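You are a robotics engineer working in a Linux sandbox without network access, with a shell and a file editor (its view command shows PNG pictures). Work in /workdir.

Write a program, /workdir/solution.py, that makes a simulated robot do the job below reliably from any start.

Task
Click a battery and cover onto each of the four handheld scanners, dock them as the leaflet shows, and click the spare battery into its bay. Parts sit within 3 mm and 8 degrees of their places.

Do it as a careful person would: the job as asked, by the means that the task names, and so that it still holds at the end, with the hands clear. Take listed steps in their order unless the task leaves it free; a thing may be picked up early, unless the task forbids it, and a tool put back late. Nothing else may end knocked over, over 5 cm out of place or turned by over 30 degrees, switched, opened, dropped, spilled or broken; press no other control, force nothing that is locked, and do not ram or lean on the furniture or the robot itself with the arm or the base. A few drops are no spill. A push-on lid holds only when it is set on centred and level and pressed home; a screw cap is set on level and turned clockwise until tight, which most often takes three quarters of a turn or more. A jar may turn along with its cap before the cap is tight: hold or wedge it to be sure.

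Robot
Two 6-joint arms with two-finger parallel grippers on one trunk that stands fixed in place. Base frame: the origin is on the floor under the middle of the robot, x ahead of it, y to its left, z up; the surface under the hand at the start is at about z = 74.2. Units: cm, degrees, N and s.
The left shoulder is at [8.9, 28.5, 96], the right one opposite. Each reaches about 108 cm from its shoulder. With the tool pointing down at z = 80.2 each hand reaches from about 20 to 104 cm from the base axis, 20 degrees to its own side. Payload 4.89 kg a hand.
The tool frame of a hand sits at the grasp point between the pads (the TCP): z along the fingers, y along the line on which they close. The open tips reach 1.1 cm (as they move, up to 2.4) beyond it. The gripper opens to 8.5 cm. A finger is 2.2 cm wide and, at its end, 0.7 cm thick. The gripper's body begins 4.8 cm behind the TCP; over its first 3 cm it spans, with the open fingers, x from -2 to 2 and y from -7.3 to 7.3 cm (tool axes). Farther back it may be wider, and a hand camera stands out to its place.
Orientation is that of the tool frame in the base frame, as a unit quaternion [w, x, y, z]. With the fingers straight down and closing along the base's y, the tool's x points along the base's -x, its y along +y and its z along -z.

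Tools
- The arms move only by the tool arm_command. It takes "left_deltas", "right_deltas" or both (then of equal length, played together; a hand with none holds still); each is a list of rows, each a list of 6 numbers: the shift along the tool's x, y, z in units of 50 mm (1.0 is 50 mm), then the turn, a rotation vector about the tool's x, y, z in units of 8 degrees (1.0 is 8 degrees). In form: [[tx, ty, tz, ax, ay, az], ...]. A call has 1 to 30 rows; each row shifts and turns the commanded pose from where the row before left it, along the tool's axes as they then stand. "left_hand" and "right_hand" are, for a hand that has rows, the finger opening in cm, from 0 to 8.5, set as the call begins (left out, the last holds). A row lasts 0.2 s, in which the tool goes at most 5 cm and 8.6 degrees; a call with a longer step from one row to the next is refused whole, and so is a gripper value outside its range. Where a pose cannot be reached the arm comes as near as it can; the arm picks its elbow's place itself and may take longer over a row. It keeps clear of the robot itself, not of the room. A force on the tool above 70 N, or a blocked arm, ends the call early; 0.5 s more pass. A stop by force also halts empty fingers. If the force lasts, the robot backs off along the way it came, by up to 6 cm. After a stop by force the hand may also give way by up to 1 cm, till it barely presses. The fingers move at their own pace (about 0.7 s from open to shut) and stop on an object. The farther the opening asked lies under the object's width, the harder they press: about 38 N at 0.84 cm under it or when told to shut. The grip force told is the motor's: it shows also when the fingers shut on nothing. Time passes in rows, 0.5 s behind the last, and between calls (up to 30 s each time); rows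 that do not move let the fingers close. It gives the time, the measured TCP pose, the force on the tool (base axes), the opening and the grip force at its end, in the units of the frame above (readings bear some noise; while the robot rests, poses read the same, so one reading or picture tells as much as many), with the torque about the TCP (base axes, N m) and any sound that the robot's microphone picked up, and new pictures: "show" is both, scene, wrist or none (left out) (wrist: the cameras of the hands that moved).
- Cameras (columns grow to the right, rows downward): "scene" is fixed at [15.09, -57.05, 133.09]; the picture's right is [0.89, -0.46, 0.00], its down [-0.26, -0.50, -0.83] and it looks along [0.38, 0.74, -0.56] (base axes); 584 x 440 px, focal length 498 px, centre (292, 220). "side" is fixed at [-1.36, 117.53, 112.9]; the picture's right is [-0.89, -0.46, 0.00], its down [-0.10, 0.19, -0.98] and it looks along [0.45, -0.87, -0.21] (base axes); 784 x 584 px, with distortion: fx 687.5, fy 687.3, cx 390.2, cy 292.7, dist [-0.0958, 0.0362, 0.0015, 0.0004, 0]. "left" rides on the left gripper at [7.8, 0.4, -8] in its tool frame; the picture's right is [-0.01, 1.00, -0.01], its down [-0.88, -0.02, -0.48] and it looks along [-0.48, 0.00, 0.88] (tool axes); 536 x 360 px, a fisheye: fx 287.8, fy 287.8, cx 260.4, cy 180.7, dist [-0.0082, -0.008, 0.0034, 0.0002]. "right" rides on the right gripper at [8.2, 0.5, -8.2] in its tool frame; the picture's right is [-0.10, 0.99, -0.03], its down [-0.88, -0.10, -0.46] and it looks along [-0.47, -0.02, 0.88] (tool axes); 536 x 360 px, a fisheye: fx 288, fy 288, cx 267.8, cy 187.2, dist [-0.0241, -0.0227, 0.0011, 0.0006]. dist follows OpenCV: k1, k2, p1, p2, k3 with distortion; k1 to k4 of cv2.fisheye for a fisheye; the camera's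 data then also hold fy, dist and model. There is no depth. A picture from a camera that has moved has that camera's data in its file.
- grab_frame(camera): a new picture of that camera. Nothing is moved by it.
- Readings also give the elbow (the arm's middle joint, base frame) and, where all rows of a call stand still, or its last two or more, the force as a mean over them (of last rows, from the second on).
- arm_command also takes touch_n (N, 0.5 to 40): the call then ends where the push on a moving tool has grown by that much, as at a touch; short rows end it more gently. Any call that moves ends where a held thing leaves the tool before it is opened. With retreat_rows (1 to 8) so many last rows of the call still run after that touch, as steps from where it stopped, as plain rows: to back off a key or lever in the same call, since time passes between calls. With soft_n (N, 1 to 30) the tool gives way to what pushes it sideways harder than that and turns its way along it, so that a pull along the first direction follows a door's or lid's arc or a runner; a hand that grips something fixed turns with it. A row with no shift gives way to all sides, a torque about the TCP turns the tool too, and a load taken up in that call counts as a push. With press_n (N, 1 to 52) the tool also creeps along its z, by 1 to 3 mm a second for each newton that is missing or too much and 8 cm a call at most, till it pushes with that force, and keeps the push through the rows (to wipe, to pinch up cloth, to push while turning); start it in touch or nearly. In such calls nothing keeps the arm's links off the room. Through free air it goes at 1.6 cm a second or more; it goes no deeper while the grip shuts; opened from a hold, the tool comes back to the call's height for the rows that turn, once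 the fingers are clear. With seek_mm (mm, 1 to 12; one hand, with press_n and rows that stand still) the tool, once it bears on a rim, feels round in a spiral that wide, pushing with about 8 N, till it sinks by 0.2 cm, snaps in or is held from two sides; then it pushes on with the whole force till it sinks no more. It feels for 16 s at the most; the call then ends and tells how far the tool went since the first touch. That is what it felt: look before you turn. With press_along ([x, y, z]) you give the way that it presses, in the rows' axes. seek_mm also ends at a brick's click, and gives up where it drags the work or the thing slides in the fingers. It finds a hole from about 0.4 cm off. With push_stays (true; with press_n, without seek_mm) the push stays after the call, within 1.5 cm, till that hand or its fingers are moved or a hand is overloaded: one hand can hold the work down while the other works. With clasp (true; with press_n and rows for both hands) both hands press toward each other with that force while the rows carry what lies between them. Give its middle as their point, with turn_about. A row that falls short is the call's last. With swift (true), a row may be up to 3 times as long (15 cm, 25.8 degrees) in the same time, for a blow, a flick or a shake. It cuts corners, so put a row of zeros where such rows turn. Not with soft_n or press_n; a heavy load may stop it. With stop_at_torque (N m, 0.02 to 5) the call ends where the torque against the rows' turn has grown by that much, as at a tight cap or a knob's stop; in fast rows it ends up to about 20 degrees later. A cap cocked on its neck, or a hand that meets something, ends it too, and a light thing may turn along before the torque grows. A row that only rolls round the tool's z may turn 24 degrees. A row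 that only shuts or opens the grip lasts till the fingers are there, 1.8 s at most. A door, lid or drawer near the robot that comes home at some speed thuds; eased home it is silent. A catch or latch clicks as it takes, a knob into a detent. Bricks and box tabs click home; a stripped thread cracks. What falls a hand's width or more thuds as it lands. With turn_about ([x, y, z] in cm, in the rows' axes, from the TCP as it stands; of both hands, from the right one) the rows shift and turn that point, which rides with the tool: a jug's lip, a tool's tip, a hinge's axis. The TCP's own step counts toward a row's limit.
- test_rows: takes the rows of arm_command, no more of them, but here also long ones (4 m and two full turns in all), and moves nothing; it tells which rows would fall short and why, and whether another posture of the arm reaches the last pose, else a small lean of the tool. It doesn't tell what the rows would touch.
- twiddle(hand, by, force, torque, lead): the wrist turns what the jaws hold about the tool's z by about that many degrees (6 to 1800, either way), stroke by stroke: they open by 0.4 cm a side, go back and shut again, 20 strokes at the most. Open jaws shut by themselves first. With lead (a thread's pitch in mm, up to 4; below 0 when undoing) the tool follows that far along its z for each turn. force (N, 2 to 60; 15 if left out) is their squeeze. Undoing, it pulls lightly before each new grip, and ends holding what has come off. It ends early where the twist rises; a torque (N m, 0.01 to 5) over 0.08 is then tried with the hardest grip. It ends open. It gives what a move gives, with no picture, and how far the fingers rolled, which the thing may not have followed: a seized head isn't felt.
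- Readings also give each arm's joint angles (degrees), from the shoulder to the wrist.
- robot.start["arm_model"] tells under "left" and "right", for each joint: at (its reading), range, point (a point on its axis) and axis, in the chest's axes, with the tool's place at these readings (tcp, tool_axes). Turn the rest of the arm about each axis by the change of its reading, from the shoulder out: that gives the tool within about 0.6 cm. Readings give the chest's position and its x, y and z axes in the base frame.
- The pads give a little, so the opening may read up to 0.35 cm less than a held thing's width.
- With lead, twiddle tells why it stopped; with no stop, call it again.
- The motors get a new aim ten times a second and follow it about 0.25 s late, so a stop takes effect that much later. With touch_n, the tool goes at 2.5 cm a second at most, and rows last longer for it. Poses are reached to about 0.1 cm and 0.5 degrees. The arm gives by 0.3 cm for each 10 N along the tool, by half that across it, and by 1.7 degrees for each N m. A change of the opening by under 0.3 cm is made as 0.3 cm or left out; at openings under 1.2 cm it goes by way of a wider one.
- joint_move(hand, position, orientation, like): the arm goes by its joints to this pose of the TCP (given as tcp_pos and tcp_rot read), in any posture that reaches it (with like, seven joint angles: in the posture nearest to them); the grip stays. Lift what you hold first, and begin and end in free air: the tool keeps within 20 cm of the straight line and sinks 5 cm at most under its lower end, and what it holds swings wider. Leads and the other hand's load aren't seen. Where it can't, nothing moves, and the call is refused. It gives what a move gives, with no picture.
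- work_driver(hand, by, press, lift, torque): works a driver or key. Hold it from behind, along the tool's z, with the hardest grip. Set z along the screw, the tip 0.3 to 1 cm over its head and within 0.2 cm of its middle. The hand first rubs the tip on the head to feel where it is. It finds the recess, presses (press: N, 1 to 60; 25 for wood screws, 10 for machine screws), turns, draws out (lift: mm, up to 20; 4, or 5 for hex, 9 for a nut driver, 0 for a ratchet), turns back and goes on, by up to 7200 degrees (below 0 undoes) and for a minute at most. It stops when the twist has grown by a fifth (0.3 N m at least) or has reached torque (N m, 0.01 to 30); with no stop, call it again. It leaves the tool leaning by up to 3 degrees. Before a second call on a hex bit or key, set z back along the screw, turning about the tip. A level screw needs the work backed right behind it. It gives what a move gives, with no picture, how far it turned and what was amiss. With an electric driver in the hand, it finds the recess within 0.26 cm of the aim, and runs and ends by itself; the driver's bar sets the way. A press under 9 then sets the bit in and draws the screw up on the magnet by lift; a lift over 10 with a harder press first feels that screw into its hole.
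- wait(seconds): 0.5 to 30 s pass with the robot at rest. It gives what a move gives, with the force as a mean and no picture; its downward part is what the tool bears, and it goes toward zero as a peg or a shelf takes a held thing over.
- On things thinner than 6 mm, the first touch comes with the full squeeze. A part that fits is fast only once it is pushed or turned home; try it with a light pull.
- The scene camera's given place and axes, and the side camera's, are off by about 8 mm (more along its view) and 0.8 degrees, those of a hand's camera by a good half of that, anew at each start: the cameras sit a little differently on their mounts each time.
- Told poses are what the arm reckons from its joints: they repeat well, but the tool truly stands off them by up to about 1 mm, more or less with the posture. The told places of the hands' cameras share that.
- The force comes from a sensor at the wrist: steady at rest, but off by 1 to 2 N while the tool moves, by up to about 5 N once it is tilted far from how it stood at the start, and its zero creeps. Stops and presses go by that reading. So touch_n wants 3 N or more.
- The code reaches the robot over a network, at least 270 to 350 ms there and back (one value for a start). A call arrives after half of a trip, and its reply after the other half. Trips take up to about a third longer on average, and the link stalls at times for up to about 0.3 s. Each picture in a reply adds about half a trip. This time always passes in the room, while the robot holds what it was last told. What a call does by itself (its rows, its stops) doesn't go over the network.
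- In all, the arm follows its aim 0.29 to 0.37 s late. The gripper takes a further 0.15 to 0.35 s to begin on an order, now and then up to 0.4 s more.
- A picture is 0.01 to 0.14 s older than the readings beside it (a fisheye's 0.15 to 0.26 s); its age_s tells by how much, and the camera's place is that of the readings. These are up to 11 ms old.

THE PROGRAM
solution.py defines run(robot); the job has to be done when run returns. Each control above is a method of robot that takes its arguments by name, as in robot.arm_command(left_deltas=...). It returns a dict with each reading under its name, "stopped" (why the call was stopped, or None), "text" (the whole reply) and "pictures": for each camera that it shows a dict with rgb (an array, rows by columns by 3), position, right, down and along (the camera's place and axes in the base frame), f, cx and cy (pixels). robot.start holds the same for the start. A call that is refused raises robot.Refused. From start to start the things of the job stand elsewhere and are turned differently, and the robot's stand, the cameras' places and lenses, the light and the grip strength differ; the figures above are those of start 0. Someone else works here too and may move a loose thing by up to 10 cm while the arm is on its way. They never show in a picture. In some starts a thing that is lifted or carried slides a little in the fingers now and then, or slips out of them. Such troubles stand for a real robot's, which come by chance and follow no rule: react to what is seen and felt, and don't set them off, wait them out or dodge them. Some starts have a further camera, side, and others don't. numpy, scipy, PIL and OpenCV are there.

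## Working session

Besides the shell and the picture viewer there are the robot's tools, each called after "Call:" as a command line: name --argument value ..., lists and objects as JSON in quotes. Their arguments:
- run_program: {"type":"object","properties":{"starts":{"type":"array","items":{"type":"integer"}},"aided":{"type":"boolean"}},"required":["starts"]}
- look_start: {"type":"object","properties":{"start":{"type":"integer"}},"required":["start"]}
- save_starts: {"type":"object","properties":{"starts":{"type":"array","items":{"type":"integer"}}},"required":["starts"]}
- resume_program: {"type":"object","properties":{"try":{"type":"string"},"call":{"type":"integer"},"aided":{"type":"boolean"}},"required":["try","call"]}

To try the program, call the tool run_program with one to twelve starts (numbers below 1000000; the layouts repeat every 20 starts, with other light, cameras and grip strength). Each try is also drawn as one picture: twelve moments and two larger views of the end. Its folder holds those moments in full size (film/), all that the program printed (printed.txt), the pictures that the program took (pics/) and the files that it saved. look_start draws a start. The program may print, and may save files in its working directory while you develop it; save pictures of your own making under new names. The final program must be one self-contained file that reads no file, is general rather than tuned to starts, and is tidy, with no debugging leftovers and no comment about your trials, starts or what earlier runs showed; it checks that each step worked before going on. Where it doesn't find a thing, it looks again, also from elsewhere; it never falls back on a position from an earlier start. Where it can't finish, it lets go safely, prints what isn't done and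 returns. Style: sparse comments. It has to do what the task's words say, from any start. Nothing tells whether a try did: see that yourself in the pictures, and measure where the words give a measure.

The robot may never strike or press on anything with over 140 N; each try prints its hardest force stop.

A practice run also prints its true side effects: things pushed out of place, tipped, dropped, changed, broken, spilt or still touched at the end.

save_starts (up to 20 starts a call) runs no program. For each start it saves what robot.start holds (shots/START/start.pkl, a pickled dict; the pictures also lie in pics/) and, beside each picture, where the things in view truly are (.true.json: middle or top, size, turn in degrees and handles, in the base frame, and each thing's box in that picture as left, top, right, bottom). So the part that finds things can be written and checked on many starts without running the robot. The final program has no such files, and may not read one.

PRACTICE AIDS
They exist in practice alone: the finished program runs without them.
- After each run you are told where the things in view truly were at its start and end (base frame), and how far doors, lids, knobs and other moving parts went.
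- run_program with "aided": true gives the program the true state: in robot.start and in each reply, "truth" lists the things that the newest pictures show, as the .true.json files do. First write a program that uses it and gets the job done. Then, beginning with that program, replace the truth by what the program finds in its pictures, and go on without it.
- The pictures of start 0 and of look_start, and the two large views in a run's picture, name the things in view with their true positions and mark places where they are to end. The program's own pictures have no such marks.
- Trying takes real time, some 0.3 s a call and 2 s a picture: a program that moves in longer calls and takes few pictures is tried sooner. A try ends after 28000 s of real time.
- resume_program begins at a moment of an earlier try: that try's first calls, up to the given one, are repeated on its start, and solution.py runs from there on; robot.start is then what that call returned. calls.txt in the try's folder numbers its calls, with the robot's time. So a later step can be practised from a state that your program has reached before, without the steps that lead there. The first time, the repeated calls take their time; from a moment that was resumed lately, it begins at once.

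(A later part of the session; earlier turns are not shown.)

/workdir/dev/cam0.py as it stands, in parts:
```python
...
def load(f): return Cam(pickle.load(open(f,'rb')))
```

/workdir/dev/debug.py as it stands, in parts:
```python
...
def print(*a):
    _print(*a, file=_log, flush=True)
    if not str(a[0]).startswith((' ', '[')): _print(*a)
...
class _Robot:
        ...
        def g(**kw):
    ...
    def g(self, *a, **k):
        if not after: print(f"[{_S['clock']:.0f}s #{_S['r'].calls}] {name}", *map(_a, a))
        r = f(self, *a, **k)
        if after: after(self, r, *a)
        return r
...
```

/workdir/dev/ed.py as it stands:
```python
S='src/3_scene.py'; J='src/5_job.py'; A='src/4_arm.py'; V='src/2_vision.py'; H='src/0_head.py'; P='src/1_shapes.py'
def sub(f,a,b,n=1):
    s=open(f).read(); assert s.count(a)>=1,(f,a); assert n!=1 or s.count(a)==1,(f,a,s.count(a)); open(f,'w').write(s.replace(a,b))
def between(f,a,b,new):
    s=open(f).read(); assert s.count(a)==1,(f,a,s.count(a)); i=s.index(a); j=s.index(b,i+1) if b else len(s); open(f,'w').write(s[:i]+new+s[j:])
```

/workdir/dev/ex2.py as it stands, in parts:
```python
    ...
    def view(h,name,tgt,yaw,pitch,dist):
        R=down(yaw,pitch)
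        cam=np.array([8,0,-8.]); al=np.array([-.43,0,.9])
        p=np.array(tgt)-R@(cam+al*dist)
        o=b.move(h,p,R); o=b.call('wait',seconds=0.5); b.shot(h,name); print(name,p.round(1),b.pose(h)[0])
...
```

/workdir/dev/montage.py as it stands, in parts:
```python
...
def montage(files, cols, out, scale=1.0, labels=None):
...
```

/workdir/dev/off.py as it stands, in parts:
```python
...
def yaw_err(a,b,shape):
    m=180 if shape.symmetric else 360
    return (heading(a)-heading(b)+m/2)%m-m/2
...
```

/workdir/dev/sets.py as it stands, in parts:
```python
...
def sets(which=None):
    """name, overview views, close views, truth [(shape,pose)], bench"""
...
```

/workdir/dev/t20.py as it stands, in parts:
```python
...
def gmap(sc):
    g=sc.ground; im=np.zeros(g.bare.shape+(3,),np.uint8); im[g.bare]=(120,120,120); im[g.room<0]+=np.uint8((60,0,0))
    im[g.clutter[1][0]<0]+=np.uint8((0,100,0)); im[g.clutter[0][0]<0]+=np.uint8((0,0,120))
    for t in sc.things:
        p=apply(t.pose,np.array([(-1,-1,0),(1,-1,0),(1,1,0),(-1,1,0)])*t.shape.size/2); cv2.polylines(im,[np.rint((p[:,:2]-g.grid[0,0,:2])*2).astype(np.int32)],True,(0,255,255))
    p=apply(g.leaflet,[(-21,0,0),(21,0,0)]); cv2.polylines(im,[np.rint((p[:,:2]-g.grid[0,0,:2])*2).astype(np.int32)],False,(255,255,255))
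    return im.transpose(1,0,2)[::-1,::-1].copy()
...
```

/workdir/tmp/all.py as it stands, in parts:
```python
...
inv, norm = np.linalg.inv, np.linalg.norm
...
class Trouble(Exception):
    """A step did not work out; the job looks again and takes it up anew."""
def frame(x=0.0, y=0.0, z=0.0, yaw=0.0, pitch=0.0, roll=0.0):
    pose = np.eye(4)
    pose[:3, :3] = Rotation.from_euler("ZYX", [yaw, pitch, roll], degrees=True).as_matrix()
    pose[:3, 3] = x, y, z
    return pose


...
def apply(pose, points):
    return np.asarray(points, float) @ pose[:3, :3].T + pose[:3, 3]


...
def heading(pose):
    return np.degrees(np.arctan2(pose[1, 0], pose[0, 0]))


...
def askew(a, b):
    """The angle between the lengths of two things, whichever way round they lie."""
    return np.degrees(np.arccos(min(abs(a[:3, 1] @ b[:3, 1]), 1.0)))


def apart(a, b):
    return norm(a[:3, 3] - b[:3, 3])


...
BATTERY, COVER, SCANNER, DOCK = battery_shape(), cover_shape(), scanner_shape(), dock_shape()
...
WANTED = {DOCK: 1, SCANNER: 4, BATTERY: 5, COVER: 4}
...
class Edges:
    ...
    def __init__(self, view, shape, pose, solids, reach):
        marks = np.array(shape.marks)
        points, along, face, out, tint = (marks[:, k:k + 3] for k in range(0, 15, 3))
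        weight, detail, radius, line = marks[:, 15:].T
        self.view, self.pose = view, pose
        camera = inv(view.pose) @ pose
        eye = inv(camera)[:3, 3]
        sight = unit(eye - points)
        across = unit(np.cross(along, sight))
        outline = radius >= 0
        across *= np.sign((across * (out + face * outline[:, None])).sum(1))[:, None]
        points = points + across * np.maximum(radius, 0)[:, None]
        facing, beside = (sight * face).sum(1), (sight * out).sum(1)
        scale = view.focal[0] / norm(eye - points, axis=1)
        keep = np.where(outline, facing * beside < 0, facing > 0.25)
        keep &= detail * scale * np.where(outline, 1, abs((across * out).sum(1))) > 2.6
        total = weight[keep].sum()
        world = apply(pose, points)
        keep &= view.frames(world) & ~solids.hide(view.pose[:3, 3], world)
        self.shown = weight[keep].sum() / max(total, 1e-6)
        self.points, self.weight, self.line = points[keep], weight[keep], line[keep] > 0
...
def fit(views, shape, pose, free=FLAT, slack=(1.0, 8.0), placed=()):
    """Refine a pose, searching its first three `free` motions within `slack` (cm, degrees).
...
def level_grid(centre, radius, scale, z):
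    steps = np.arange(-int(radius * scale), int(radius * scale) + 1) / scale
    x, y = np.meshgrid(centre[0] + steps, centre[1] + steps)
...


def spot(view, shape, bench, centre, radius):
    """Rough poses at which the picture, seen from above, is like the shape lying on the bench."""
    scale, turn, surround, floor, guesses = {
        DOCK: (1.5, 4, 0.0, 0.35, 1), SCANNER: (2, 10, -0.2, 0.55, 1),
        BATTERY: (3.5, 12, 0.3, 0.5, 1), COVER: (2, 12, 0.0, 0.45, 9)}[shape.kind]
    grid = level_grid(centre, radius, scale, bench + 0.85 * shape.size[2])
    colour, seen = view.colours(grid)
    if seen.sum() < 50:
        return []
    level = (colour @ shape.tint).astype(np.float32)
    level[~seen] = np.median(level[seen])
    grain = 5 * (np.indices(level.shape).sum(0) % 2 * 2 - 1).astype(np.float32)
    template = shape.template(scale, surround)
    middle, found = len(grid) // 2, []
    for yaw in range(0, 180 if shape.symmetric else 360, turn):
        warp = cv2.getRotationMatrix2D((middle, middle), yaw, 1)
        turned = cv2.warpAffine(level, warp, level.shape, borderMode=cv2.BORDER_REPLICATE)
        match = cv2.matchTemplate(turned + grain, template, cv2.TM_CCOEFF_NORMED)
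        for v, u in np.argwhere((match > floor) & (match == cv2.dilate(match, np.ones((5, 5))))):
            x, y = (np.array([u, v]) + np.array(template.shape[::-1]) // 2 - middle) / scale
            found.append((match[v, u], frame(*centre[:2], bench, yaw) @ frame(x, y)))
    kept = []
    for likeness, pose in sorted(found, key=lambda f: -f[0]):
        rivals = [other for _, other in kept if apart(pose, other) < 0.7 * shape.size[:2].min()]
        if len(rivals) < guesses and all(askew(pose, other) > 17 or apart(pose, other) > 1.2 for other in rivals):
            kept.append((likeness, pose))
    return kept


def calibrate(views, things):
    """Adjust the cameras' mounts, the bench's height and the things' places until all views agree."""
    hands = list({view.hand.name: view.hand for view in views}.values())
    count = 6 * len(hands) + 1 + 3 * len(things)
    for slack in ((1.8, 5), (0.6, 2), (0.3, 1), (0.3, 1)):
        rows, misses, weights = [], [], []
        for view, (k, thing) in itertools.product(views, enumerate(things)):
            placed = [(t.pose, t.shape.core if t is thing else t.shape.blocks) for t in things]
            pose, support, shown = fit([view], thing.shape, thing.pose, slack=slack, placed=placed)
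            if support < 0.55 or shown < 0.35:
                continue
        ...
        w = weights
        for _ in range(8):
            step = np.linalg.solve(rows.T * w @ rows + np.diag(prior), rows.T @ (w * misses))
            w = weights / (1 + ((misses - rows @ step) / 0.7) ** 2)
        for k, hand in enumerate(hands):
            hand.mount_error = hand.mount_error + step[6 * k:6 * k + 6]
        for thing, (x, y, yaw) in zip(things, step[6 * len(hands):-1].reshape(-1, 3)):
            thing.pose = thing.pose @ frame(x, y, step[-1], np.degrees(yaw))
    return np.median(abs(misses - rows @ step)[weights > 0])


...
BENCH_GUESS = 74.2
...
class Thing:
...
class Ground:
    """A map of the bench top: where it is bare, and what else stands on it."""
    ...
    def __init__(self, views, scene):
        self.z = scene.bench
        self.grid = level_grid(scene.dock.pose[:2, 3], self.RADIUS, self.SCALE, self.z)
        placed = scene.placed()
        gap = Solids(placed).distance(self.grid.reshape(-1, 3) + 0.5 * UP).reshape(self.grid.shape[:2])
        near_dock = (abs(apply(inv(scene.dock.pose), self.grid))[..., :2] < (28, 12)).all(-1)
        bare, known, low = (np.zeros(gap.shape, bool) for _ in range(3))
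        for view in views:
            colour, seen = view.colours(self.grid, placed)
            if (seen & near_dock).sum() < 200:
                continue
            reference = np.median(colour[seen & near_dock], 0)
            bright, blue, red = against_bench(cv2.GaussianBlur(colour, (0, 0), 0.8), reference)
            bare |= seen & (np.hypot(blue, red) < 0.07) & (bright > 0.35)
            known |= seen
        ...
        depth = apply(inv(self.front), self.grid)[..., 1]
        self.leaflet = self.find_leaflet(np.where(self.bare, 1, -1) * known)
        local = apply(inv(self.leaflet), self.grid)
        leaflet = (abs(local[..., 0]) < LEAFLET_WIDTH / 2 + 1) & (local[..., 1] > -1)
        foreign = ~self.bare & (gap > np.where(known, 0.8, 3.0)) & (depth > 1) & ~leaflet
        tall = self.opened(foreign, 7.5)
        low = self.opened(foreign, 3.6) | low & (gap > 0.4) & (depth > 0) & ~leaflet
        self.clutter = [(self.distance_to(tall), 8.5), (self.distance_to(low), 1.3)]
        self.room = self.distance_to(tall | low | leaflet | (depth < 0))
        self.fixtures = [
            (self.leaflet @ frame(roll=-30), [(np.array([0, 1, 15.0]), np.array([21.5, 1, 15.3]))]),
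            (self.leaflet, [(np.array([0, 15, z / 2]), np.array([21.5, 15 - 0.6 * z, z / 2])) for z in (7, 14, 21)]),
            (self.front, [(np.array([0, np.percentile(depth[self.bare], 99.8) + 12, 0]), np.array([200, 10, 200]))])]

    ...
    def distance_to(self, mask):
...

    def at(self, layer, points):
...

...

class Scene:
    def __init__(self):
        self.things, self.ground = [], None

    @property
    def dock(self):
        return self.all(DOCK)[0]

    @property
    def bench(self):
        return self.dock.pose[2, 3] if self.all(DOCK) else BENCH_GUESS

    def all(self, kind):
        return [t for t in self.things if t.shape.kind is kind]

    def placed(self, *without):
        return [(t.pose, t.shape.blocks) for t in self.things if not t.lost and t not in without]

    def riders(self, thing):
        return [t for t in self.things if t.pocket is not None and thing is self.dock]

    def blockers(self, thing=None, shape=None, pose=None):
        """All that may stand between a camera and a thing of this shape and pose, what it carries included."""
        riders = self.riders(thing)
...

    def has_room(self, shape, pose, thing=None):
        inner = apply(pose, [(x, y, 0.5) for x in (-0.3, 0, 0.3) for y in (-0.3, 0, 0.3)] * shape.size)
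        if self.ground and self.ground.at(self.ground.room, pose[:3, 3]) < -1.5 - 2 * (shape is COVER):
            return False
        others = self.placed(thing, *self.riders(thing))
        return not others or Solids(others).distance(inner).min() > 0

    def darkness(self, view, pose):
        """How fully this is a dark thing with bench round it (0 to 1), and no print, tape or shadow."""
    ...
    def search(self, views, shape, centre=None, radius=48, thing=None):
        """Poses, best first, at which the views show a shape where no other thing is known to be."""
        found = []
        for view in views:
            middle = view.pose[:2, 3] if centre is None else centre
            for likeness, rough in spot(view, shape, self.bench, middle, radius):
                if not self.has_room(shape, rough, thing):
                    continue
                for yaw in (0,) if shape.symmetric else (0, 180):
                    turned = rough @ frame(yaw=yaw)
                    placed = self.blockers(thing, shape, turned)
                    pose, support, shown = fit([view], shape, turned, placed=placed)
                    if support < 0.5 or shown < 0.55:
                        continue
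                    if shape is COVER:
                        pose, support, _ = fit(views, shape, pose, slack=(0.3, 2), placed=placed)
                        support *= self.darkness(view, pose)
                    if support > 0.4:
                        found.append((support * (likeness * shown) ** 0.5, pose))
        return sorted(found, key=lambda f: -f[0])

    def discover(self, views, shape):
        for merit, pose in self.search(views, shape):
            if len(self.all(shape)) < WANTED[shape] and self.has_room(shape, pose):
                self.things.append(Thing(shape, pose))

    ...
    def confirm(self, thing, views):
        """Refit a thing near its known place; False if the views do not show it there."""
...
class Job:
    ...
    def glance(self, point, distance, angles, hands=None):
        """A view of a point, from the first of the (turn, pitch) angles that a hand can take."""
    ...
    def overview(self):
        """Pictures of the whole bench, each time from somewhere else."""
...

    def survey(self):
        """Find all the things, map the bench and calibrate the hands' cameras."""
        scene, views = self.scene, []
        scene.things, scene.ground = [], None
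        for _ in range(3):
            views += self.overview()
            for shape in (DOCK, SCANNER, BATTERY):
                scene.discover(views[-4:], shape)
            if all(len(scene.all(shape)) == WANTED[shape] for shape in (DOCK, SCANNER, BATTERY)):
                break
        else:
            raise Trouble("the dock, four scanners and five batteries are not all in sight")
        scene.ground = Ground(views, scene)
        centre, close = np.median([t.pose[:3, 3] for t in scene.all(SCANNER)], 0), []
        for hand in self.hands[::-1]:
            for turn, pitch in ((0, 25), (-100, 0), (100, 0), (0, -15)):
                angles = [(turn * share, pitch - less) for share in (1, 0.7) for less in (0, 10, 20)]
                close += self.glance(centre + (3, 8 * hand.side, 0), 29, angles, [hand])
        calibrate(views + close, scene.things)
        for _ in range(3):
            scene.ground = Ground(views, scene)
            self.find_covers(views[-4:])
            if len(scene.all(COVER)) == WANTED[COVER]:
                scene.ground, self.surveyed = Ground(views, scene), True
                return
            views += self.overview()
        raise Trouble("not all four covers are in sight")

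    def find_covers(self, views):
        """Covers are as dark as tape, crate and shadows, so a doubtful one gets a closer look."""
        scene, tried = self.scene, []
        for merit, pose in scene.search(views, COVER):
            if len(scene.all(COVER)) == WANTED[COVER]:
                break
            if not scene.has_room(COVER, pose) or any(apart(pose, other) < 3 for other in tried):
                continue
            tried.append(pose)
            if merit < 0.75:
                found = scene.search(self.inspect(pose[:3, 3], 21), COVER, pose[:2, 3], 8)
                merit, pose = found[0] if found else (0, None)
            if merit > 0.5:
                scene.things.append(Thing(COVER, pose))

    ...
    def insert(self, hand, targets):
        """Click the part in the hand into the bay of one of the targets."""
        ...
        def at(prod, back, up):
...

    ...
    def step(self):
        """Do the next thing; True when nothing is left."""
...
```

View /workdir/tmp/m1.png

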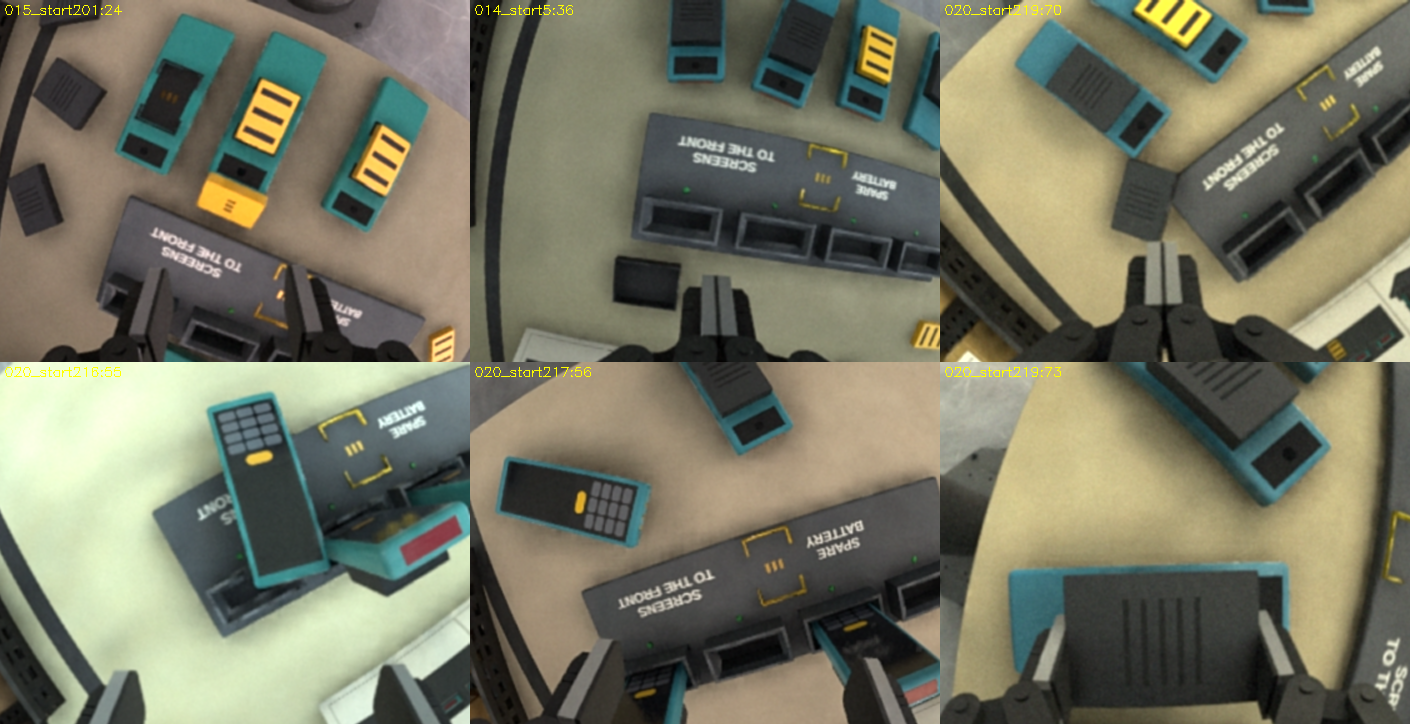

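```bash
cd /workdir/dev; python3 - <<'E'
from ed import *
# --- survey: the dock is looked for with calibrated cameras
sub(S,"self.grid = level_grid(scene.dock.pose[:2, 3], self.RADIUS, self.SCALE, self.z)","self.grid = level_grid(scene.centre + (18, 0, 0), self.RADIUS, self.SCALE, self.z)")
sub(S,"        near_dock = (abs(apply(inv(scene.dock.pose), self.grid))[..., :2] < (28, 12)).all(-1)\n","        between = (gap > 1.5) & (gap < 5)\n")
sub(S,"near_dock","between",2)
sub(S,'''        self.room = self.distance_to(tall | low | leaflet | (depth < 0))
''','''        self.room = self.distance_to(tall | low | leaflet | (depth < 0))
        self.plain = ~(foreign | leaflet) & (depth > 0.5)
''')
between(S,"class Scene:","    def all(self, kind):",'''class Scene:
    def __init__(self):
        self.things, self.ground, self.bench = [], None, BENCH_GUESS

    @property
    def dock(self):
        return self.all(DOCK)[0]

    @property
    def centre(self):
        return np.median([t.pose[:3, 3] for t in self.all(SCANNER)], 0)

''')
sub(S,'''                    if shape is COVER:
                        pose, support, _ = fit(views, shape, pose, slack=(0.3, 2), placed=placed)
                        support *= self.darkness(view, pose)
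''','''                    if self.ground and len(views) > 1:
                        pose, support, _ = fit(views, shape, pose, slack=(0.3, 2), placed=placed)
                    if shape is COVER:
                        support *= self.darkness(view, pose)
''')
sub(V,"COVER: (2, 12, 0.0, 0.45, 9)","COVER: (2, 12, 0.0, 0.45, 24)")
sub(V,"DOCK: (1.5, 4, 0.0, 0.35, 1)","DOCK: (1.5, 4, 0.0, 0.35, 2)")
sub(V,"askew(pose, other) > 17","askew(pose, other) > 6")
sub(V,"def calibrate(views, things):","def calibrate(views, scene):")
sub(V,"    hands = list({view.hand.name","    things, hands = scene.things, list({view.hand.name")
sub(V,'''    return np.median(abs(misses - rows @ step)[weights > 0])
''','''        scene.bench += step[-1]
''')
sub(V,"        outline = radius >= 0\n","        outline = radius >= 0\n        if pose[2, 2] < 0.9:\n            weight = np.where(outline, 0.8, weight)\n")
between(J,"    def survey(self):","    def find_covers",'''    def survey(self):
        """Find all the things, map the bench and calibrate the hands' cameras."""
        scene = self.scene = Scene()
        views, close = [], []
        while scene.lacks(SCANNER) or scene.lacks(BATTERY):
            if len(views) == 12:
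                raise Trouble("four scanners and five batteries are not all in sight")
            views += self.overview()
            for shape in (SCANNER, BATTERY):
                scene.discover(views[-4:], shape)
        scene.ground = Ground(views, scene)
        for hand in self.hands[::-1]:
            for turn, pitch in ((0, 25), (-100, 0), (100, 0), (0, -15)):
                angles = [(turn * share, pitch - less) for share in (1, 0.7) for less in (0, 10, 20)]
                close += self.glance(scene.centre + (3, 8 * hand.side, 0), 29, angles, [hand])
        calibrate(views + close, scene)
        scene.discover(views + close, DOCK)
        calibrate(views + close, scene)
        if scene.lacks(DOCK) or not scene.confirm(scene.dock, close):
            raise Trouble("the dock is not in sight")
        for _ in range(3):
            scene.ground = Ground(views, scene)
            self.find_covers(views[-4:])
            if not scene.lacks(COVER):
                scene.ground, self.surveyed = Ground(views, scene), True
                return
            views += self.overview()
        raise Trouble("not all four covers are in sight")

''')
sub(J,"            if len(scene.all(COVER)) == WANTED[COVER]:\n","            if not scene.lacks(COVER):\n")
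sub(S,"if len(self.all(shape)) < WANTED[shape] and self.has_room(shape, pose):","if self.lacks(shape) and self.has_room(shape, pose):")
sub(S,"    def placed(self, *without):",'''    def lacks(self, kind):
        return len(self.all(kind)) < WANTED[kind]

    def placed(self, *without):''')
E
cat > t23.py <<'E'
from sets import *
from t20 import gmap
ims=[]
W=[int(a) for a in sys.argv[2:]]
for i,(s,ov,cl,T,bench) in enumerate(sets(W)):
    if i%2!=int(sys.argv[1]): continue
    t0=time.time(); sc=Scene()
    for sh in (SCANNER,BATTERY): sc.discover(ov,sh)
    sc.ground=g0=Ground(ov,sc); calibrate(ov+cl,sc)
    q=[p for sh,p in T if sh is DOCK][0]
    C=sc.search(ov+cl,DOCK); good=lambda p:apart(p,q)<2.5 and abs(yaw_err(p,q,DOCK))<5
    m=[max([m for m,p in C if good(p)==k],default=0) for k in (True,False)]
    if C: sc.things.append(Thing(DOCK,C[0][1]))
    calibrate(ov+cl,sc); sup=fit(cl,DOCK,sc.dock.pose,slack=(0.7,5),placed=sc.blockers(sc.dock,DOCK,sc.dock.pose))[1] if C else 0
    sc.ground=g=Ground(ov,sc)
    bad=[(t.shape.name,t.pose[:2,3].round(0)) for t in sc.things if min(apart(t.pose,p) for sh,p in T if sh is t.shape)>0.6]
    C=sc.search(ov,COVER); tc=[p for sh,p in T if sh is COVER]
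    cm=sorted(max([m for m,p in C if apart(p,q)<2],default=0) for q in tc); fm=max([m for m,p in C if all(apart(p,q)>3 for q in tc)],default=0)
    print(s,len(sc.things),f'dz {sc.bench-bench:+.2f} dock {m[0]:.2f}/{m[1]:.2f} sup {sup:.2f} leaf {apart(g.leaflet,g0.leaflet):.1f} front {heading(g.front):.0f} {heading(g.front)-heading(g0.front):.0f} covers',np.array(cm),f'{fm:.2f}',bad or '',f'{time.time()-t0:.0f}s',flush=True)
    ims.append((s,gmap(sc)))
pickle.dump(ims,open(f'../tmp/g{sys.argv[1]}','wb'))
E
cat > r23.sh <<'E'
export OMP_NUM_THREADS=1 OPENBLAS_NUM_THREADS=1; python3 t23.py 0 $* > ../tmp/o1 2>&1 & python3 t23.py 1 $* > ../tmp/o2 2>&1; wait; sort -n ../tmp/o1 ../tmp/o2
python3 -c "
import pickle;from montage import montage
L=sorted(pickle.load(open('../tmp/g0','rb'))+pickle.load(open('../tmp/g1','rb')),key=lambda x:x[0])
montage([i for s,i in L],8,'../tmp/m1.png',0.8,[str(s) for s,i in L])"
E
timeout 570 bash r23.sh
```

```text
1 10 dz -0.11 dock 0.72/0.00 sup 0.93 leaf 0.3 front -101 1 covers [0.66 0.92 0.95 0.96] 0.43  19s
5 10 dz -0.13 dock 0.67/0.00 sup 0.92 leaf 0.8 front -104 0 covers [0.51 0.9  0.93 0.94] 0.44  18s
8 10 dz -0.06 dock 0.75/0.00 sup 0.94 leaf 0.6 front -81 -1 covers [0.51 0.55 0.89 0.93] 0.00  20s
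9 10 dz -0.07 dock 0.64/0.00 sup 0.74 leaf 1.1 front -81 1 covers [0.46 0.53 0.58 0.94] 0.29  21s
12 10 dz -0.05 dock 0.62/0.00 sup 0.87 leaf 1.6 front -77 0 covers [0.51 0.52 0.93 0.95] 0.35  18s
16 10 dz -0.05 dock 0.73/0.00 sup 0.92 leaf 0.6 front -78 1 covers [0.77 0.91 0.94 0.95] 0.28  19s
100 10 dz -0.11 dock 0.58/0.00 sup 0.92 leaf 0.5 front -78 0 covers [0.6  0.65 0.68 0.94] 0.00  19s
101 9 dz -0.03 dock 0.00/0.00 sup 0.00 leaf 1.1 front -101 1 covers [0.65 0.95 0.95 0.96] 0.54  17s
102 10 dz -0.07 dock 0.68/0.00 sup 0.90 leaf 0.4 front -81 0 covers [0.78 0.91 0.94 0.94] 0.00  22s
103 9 dz -0.01 dock 0.00/0.00 sup 0.00 leaf 0.8 front -78 0 covers [0.65 0.68 0.91 0.96] 0.59  18s
104 10 dz -0.09 dock 0.72/0.00 sup 0.93 leaf 0.4 front -103 1 covers [0.53 0.81 0.9  0.96] 0.33  21s
105 10 dz -0.02 dock 0.64/0.00 sup 0.89 leaf 0.8 front -104 0 covers [0.55 0.94 0.95 0.95] 0.31  21s
106 10 dz -0.07 dock 0.65/0.00 sup 0.93 leaf 1.3 front -90 1 covers [0.63 0.64 0.64 0.9 ] 0.00  17s
107 10 dz +0.01 dock 0.64/0.00 sup 0.93 leaf 0.9 front -85 0 covers [0.73 0.86 0.91 0.94] 0.40  17s
108 10 dz -0.06 dock 0.72/0.00 sup 0.94 leaf 0.7 front -81 0 covers [0.45 0.47 0.87 0.9 ] 0.37  19s
109 9 dz -0.13 dock 0.00/0.00 sup 0.00 leaf 1.0 front -81 0 covers [0.48 0.5  0.58 0.94] 0.51  17s
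110 9 dz -0.04 dock 0.00/0.00 sup 0.00 leaf 0.8 front -89 -1 covers [0.54 0.73 0.91 0.98] 0.55  16s
111 9 dz -0.02 dock 0.00/0.00 sup 0.00 leaf 0.8 front -86 0 covers [0.59 0.62 0.74 0.96] 0.53  22s
112 9 dz +0.01 dock 0.00/0.00 sup 0.00 leaf 0.7 front -77 1 covers [0.47 0.5  0.87 0.96] 0.55  19s
113 9 dz -0.06 dock 0.00/0.00 sup 0.00 leaf 1.1 front -81 1 covers [0.42 0.72 0.95 0.96] 0.48  22s
114 10 dz -0.11 dock 0.65/0.00 sup 0.91 leaf 1.0 front -98 -2 covers [0.54 0.57 0.65 0.9 ] 0.00  20s
115 10 dz -0.17 dock 0.69/0.00 sup 0.91 leaf 1.2 front -80 1 covers [0.46 0.91 0.94 0.95] 0.39  24s
116 10 dz -0.17 dock 0.75/0.00 sup 0.92 leaf 0.9 front -78 1 covers [0.75 0.91 0.92 0.95] 0.37  19s
117 9 dz -0.07 dock 0.00/0.00 sup 0.00 leaf 0.6 front -84 0 covers [0.63 0.88 0.92 0.94] 0.60  16s
118 9 dz -0.01 dock 0.00/0.00 sup 0.00 leaf 1.1 front -83 0 covers [0.58 0.61 0.92 0.95] 0.47  17s
119 10 dz -0.05 dock 0.57/0.00 sup 0.92 leaf 0.5 front -76 1 covers [0.7  0.86 0.91 0.97] 0.00  19s
200 10 dz -0.07 dock 0.73/0.00 sup 0.92 leaf 0.6 front -78 0 covers [0.63 0.63 0.71 0.95] 0.00  21s
201 9 dz -0.05 dock 0.00/0.00 sup 0.00 leaf 5.3 front -101 0 covers [0.65 0.87 0.92 0.96] 0.27  16s
202 10 dz -0.02 dock 0.56/0.00 sup 0.89 leaf 0.3 front -81 -1 covers [0.62 0.91 0.91 0.94] 0.29  17s
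203 10 dz -0.08 dock 0.62/0.00 sup 0.89 leaf 0.9 front -78 0 covers [0.66 0.7  0.91 0.94] 0.30  17s
204 10 dz -0.06 dock 0.76/0.00 sup 0.92 leaf 0.7 front -103 0 covers [0.54 0.8  0.89 0.94] 0.26  21s
205 9 dz -0.11 dock 0.00/0.00 sup 0.00 leaf 1.3 front -104 0 covers [0.45 0.9  0.92 0.95] 0.48  15s
206 9 dz -0.07 dock 0.00/0.00 sup 0.00 leaf 1.2 front -91 0 covers [0.62 0.64 0.64 0.88] 0.63  19s
207 9 dz -0.07 dock 0.00/0.00 sup 0.00 leaf 0.4 front -85 1 covers [0.78 0.88 0.92 0.96] 0.55  18s
208 10 dz -0.15 dock 0.78/0.00 sup 0.94 leaf 0.7 front -81 1 covers [0.48 0.55 0.92 0.93] 0.39  17s
209 10 dz -0.08 dock 0.63/0.00 sup 0.72 leaf 1.1 front -82 -1 covers [0.47 0.53 0.54 0.77] 0.00  20s
210 10 dz -0.10 dock 0.55/0.00 sup 0.90 leaf 0.3 front -89 0 covers [0.38 0.65 0.84 0.96] 0.30  18s
211 10 dz -0.02 dock 0.53/0.25 sup 0.92 leaf 0.7 front -86 -1 covers [0.56 0.6  0.71 0.94] 0.39  20s
212 10 dz -0.06 dock 0.69/0.00 sup 0.89 leaf 0.5 front -78 -2 covers [0.52 0.55 0.93 0.94] 0.38  22s
213 9 dz -0.11 dock 0.00/0.00 sup 0.00 leaf 1.1 front -81 0 covers [0.37 0.7  0.95 0.95] 0.49  20s
214 9 dz -0.04 dock 0.00/0.00 sup 0.00 leaf 0.9 front -98 0 covers [0.56 0.62 0.7  0.93] 0.52  19s
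215 9 dz -0.07 dock 0.00/0.00 sup 0.00 leaf 0.4 front -80 0 covers [0.49 0.89 0.92 0.94] 0.52  19s
216 9 dz -0.05 dock 0.00/0.00 sup 0.00 leaf 23.3 front -78 0 covers [0.78 0.9  0.94 0.95] 0.47  26s
217 9 dz -0.11 dock 0.00/0.00 sup 0.00 leaf 1.0 front -84 0 covers [0.59 0.89 0.89 0.97] 0.48  20s
218 10 dz -0.04 dock 0.62/0.00 sup 0.91 leaf 0.7 front -83 0 covers [0.72 0.72 0.91 0.96] 0.27  21s
219 9 dz -0.10 dock 0.00/0.00 sup 0.00 leaf 0.5 front -76 1 covers [0.75 0.9  0.92 0.97] 0.53  20s
220 9 dz -0.06 dock 0.00/0.00 sup 0.00 leaf 0.7 front -79 -1 covers [0.5  0.52 0.66 0.93] 0.40  19s
221 10 dz -0.05 dock 0.52/0.00 sup 0.88 leaf 0.8 front -101 0 covers [0.7  0.92 0.95 0.96] 0.41  19s
```

```bash
cd /workdir/dev; python3 - <<'E'
from ed import *
sub(S,"if self.ground and self.ground.at(self.ground.room, pose[:3, 3]) < -1.5 - 2 * (shape is COVER):","if self.ground and shape.kind is not DOCK and self.ground.at(self.ground.room, pose[:3, 3]) < -3.5:")
E
timeout 570 bash r23.sh 101 103 109 110 111 112 113 117 118 201 205 206 207 213 214 215 216 217 219 220 9 209 211 221
```

```text
9 10 dz -0.07 dock 0.64/0.00 sup 0.74 leaf 1.1 front -81 1 covers [0.46 0.53 0.58 0.94] 0.29  23s
101 10 dz -0.05 dock 0.65/0.00 sup 0.89 leaf 1.1 front -101 1 covers [0.65 0.94 0.95 0.96] 0.40  20s
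103 10 dz -0.04 dock 0.61/0.00 sup 0.92 leaf 0.8 front -77 1 covers [0.68 0.71 0.9  0.96] 0.28  21s
109 10 dz -0.14 dock 0.55/0.00 sup 0.75 leaf 1.1 front -81 0 covers [0.48 0.5  0.57 0.94] 0.00  18s
110 10 dz -0.06 dock 0.69/0.21 sup 0.91 leaf 1.3 front -89 -1 covers [0.54 0.73 0.91 0.98] 0.33  17s
111 10 dz -0.03 dock 0.68/0.00 sup 0.92 leaf 0.8 front -86 0 covers [0.59 0.62 0.74 0.95] 0.33  21s
112 10 dz -0.01 dock 0.64/0.00 sup 0.87 leaf 0.7 front -77 1 covers [0.47 0.5  0.87 0.96] 0.00  19s
113 10 dz -0.08 dock 0.64/0.23 sup 0.91 leaf 1.2 front -81 1 covers [0.42 0.71 0.95 0.96] 0.46  24s
117 10 dz -0.08 dock 0.67/0.00 sup 0.88 leaf 0.8 front -84 0 covers [0.63 0.87 0.92 0.94] 0.40  20s
118 10 dz -0.03 dock 0.63/0.00 sup 0.93 leaf 0.9 front -83 0 covers [0.58 0.61 0.87 0.94] 0.00  20s
201 9 dz -0.05 dock 0.00/0.00 sup 0.00 leaf 5.3 front -101 0 covers [0.65 0.87 0.92 0.96] 0.27  16s
205 10 dz -0.12 dock 0.69/0.22 sup 0.91 leaf 1.3 front -104 0 covers [0.45 0.9  0.92 0.95] 0.34  18s
206 10 dz -0.10 dock 0.70/0.25 sup 0.94 leaf 1.2 front -91 0 covers [0.63 0.64 0.65 0.87] 0.00  22s
207 10 dz -0.09 dock 0.63/0.27 sup 0.91 leaf 0.6 front -84 2 covers [0.78 0.88 0.92 0.96] 0.41  21s
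209 10 dz -0.08 dock 0.63/0.00 sup 0.72 leaf 1.1 front -82 -1 covers [0.47 0.53 0.54 0.77] 0.00  23s
211 10 dz -0.02 dock 0.60/0.25 sup 0.92 leaf 0.7 front -86 -1 covers [0.56 0.6  0.71 0.94] 0.39  19s
213 10 dz -0.13 dock 0.70/0.24 sup 0.92 leaf 1.1 front -81 0 covers [0.38 0.69 0.95 0.95] 0.35  23s
214 10 dz -0.06 dock 0.60/0.00 sup 0.90 leaf 0.9 front -98 0 covers [0.57 0.62 0.69 0.92] 0.00  20s
215 10 dz -0.08 dock 0.68/0.22 sup 0.92 leaf 0.4 front -80 0 covers [0.49 0.89 0.92 0.94] 0.40  21s
216 9 dz -0.05 dock 0.00/0.00 sup 0.00 leaf 23.3 front -78 0 covers [0.78 0.9  0.94 0.95] 0.47  23s
217 10 dz -0.11 dock 0.66/0.00 sup 0.91 leaf 1.0 front -84 0 covers [0.57 0.89 0.89 0.96] 0.54  21s
219 10 dz -0.11 dock 0.60/0.00 sup 0.91 leaf 0.5 front -76 1 covers [0.76 0.9  0.92 0.98] 0.00  20s
220 10 dz -0.06 dock 0.68/0.00 sup 0.95 leaf 0.6 front -79 -1 covers [0.5  0.52 0.66 0.94] 0.00  18s
221 10 dz -0.05 dock 0.66/0.00 sup 0.88 leaf 0.8 front -101 0 covers [0.7  0.92 0.95 0.96] 0.41  20s
```

View /workdir/tmp/m1.png

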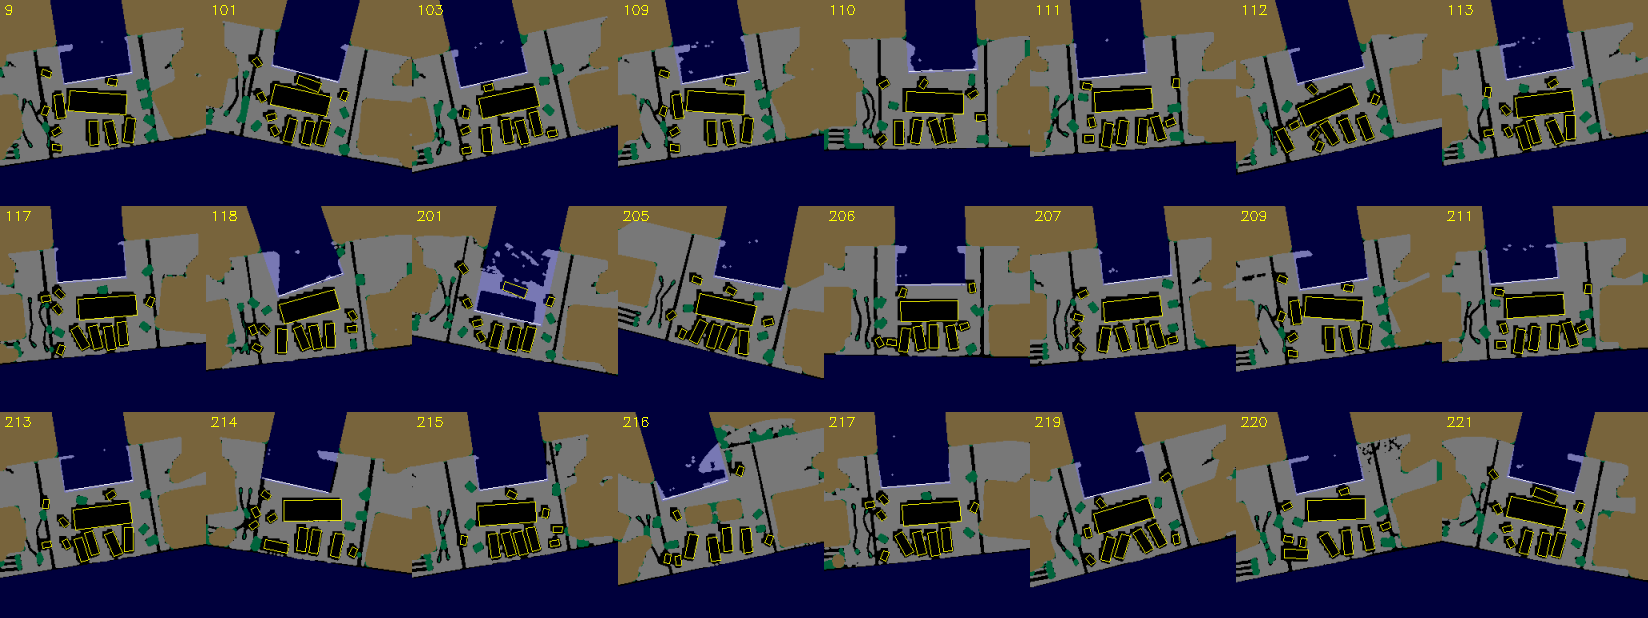

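```bash
cd /workdir/dev; python3 - <<'E'
from ed import *
sub(J,'''                scene.discover(views[-4:], shape)
        scene.ground = Ground(views, scene)
''','''                scene.discover(views[-4:], shape)
''')
sub(S,"if self.ground and len(views) > 1:","if self.calibrated and len(views) > 1:")
sub(S,"        self.things, self.ground, self.bench = [], None, BENCH_GUESS\n","        self.things, self.ground = [], None\n        self.bench, self.calibrated = BENCH_GUESS, False\n")
sub(V,"        scene.bench += step[-1]\n","        scene.bench += step[-1]\n    scene.calibrated = True\n")
sub(S,"if self.ground and shape.kind is not DOCK and self.ground.at","if self.ground and self.ground.at")
sub('t23.py',"sc.ground=g0=Ground(ov,sc); ","")
sub('t23.py',"leaf {apart(g.leaflet,g0.leaflet):.1f} front {heading(g.front):.0f} {heading(g.front)-heading(g0.front):.0f}","leaf {(inv(LF[s%20])@g.leaflet)[:2,3].round(1)} {heading(g.leaflet)-heading(LF[s%20]):.0f} front {heading(g.front):.0f}")
sub('t23.py',"ims=[]\n","ims=[]; LF=pickle.load(open('../tmp/leaf.pkl','rb'))\n")
sub('t23.py',"    sc.ground=g=Ground(ov,sc)\n","    pickle.dump(({v.hand.name:v.hand.mount_error for v in ov},sc.bench,[(t.shape.name,t.pose) for t in sc.things]),open(f'../tmp/cal_{s}.pkl','wb'))\n    sc.ground=g=Ground(ov,sc)\n")
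sub('t23.py',"    C=sc.search(ov,COVER);","    C=[];")
sub('t23.py'," covers',np.array(cm),f'{fm:.2f}',","',")
E
python3 - <<'E'
import sys; sys.path.insert(0,'/workdir/dev')
from off import *
LF={}
for s in range(30):
    for f in glob.glob(f'/workdir/shots/{s}/**/*.true.json',recursive=True):
        d=json.load(open(f)); d=d if isinstance(d,list) else d.get('things',d)
        for t in d:
            if 'leaflet' in t['name']: LF[s%20]=frame(*t['centre'][:2],0,t['yaw'])@frame(y=-9.65)
print(sorted(LF)); pickle.dump(LF,open('/workdir/tmp/leaf.pkl','wb'))
E
timeout 570 bash r23.sh | cut -c1-90 | paste - -
```

```text
[]
                                                                                          	                                                                                          
    print(s,len(sc.things),f'dz {sc.bench-bench:+.2f} dock {m[0]:.2f}/{m[1]:.2f} sup {sup:	    print(s,len(sc.things),f'dz {sc.bench-bench:+.2f} dock {m[0]:.2f}/{m[1]:.2f} sup {sup:
  File "/workdir/dev/t23.py", line 20, in <module>	  File "/workdir/dev/t23.py", line 20, in <module>
KeyError: 0	KeyError: 1
Traceback (most recent call last):	Traceback (most recent call last):
```

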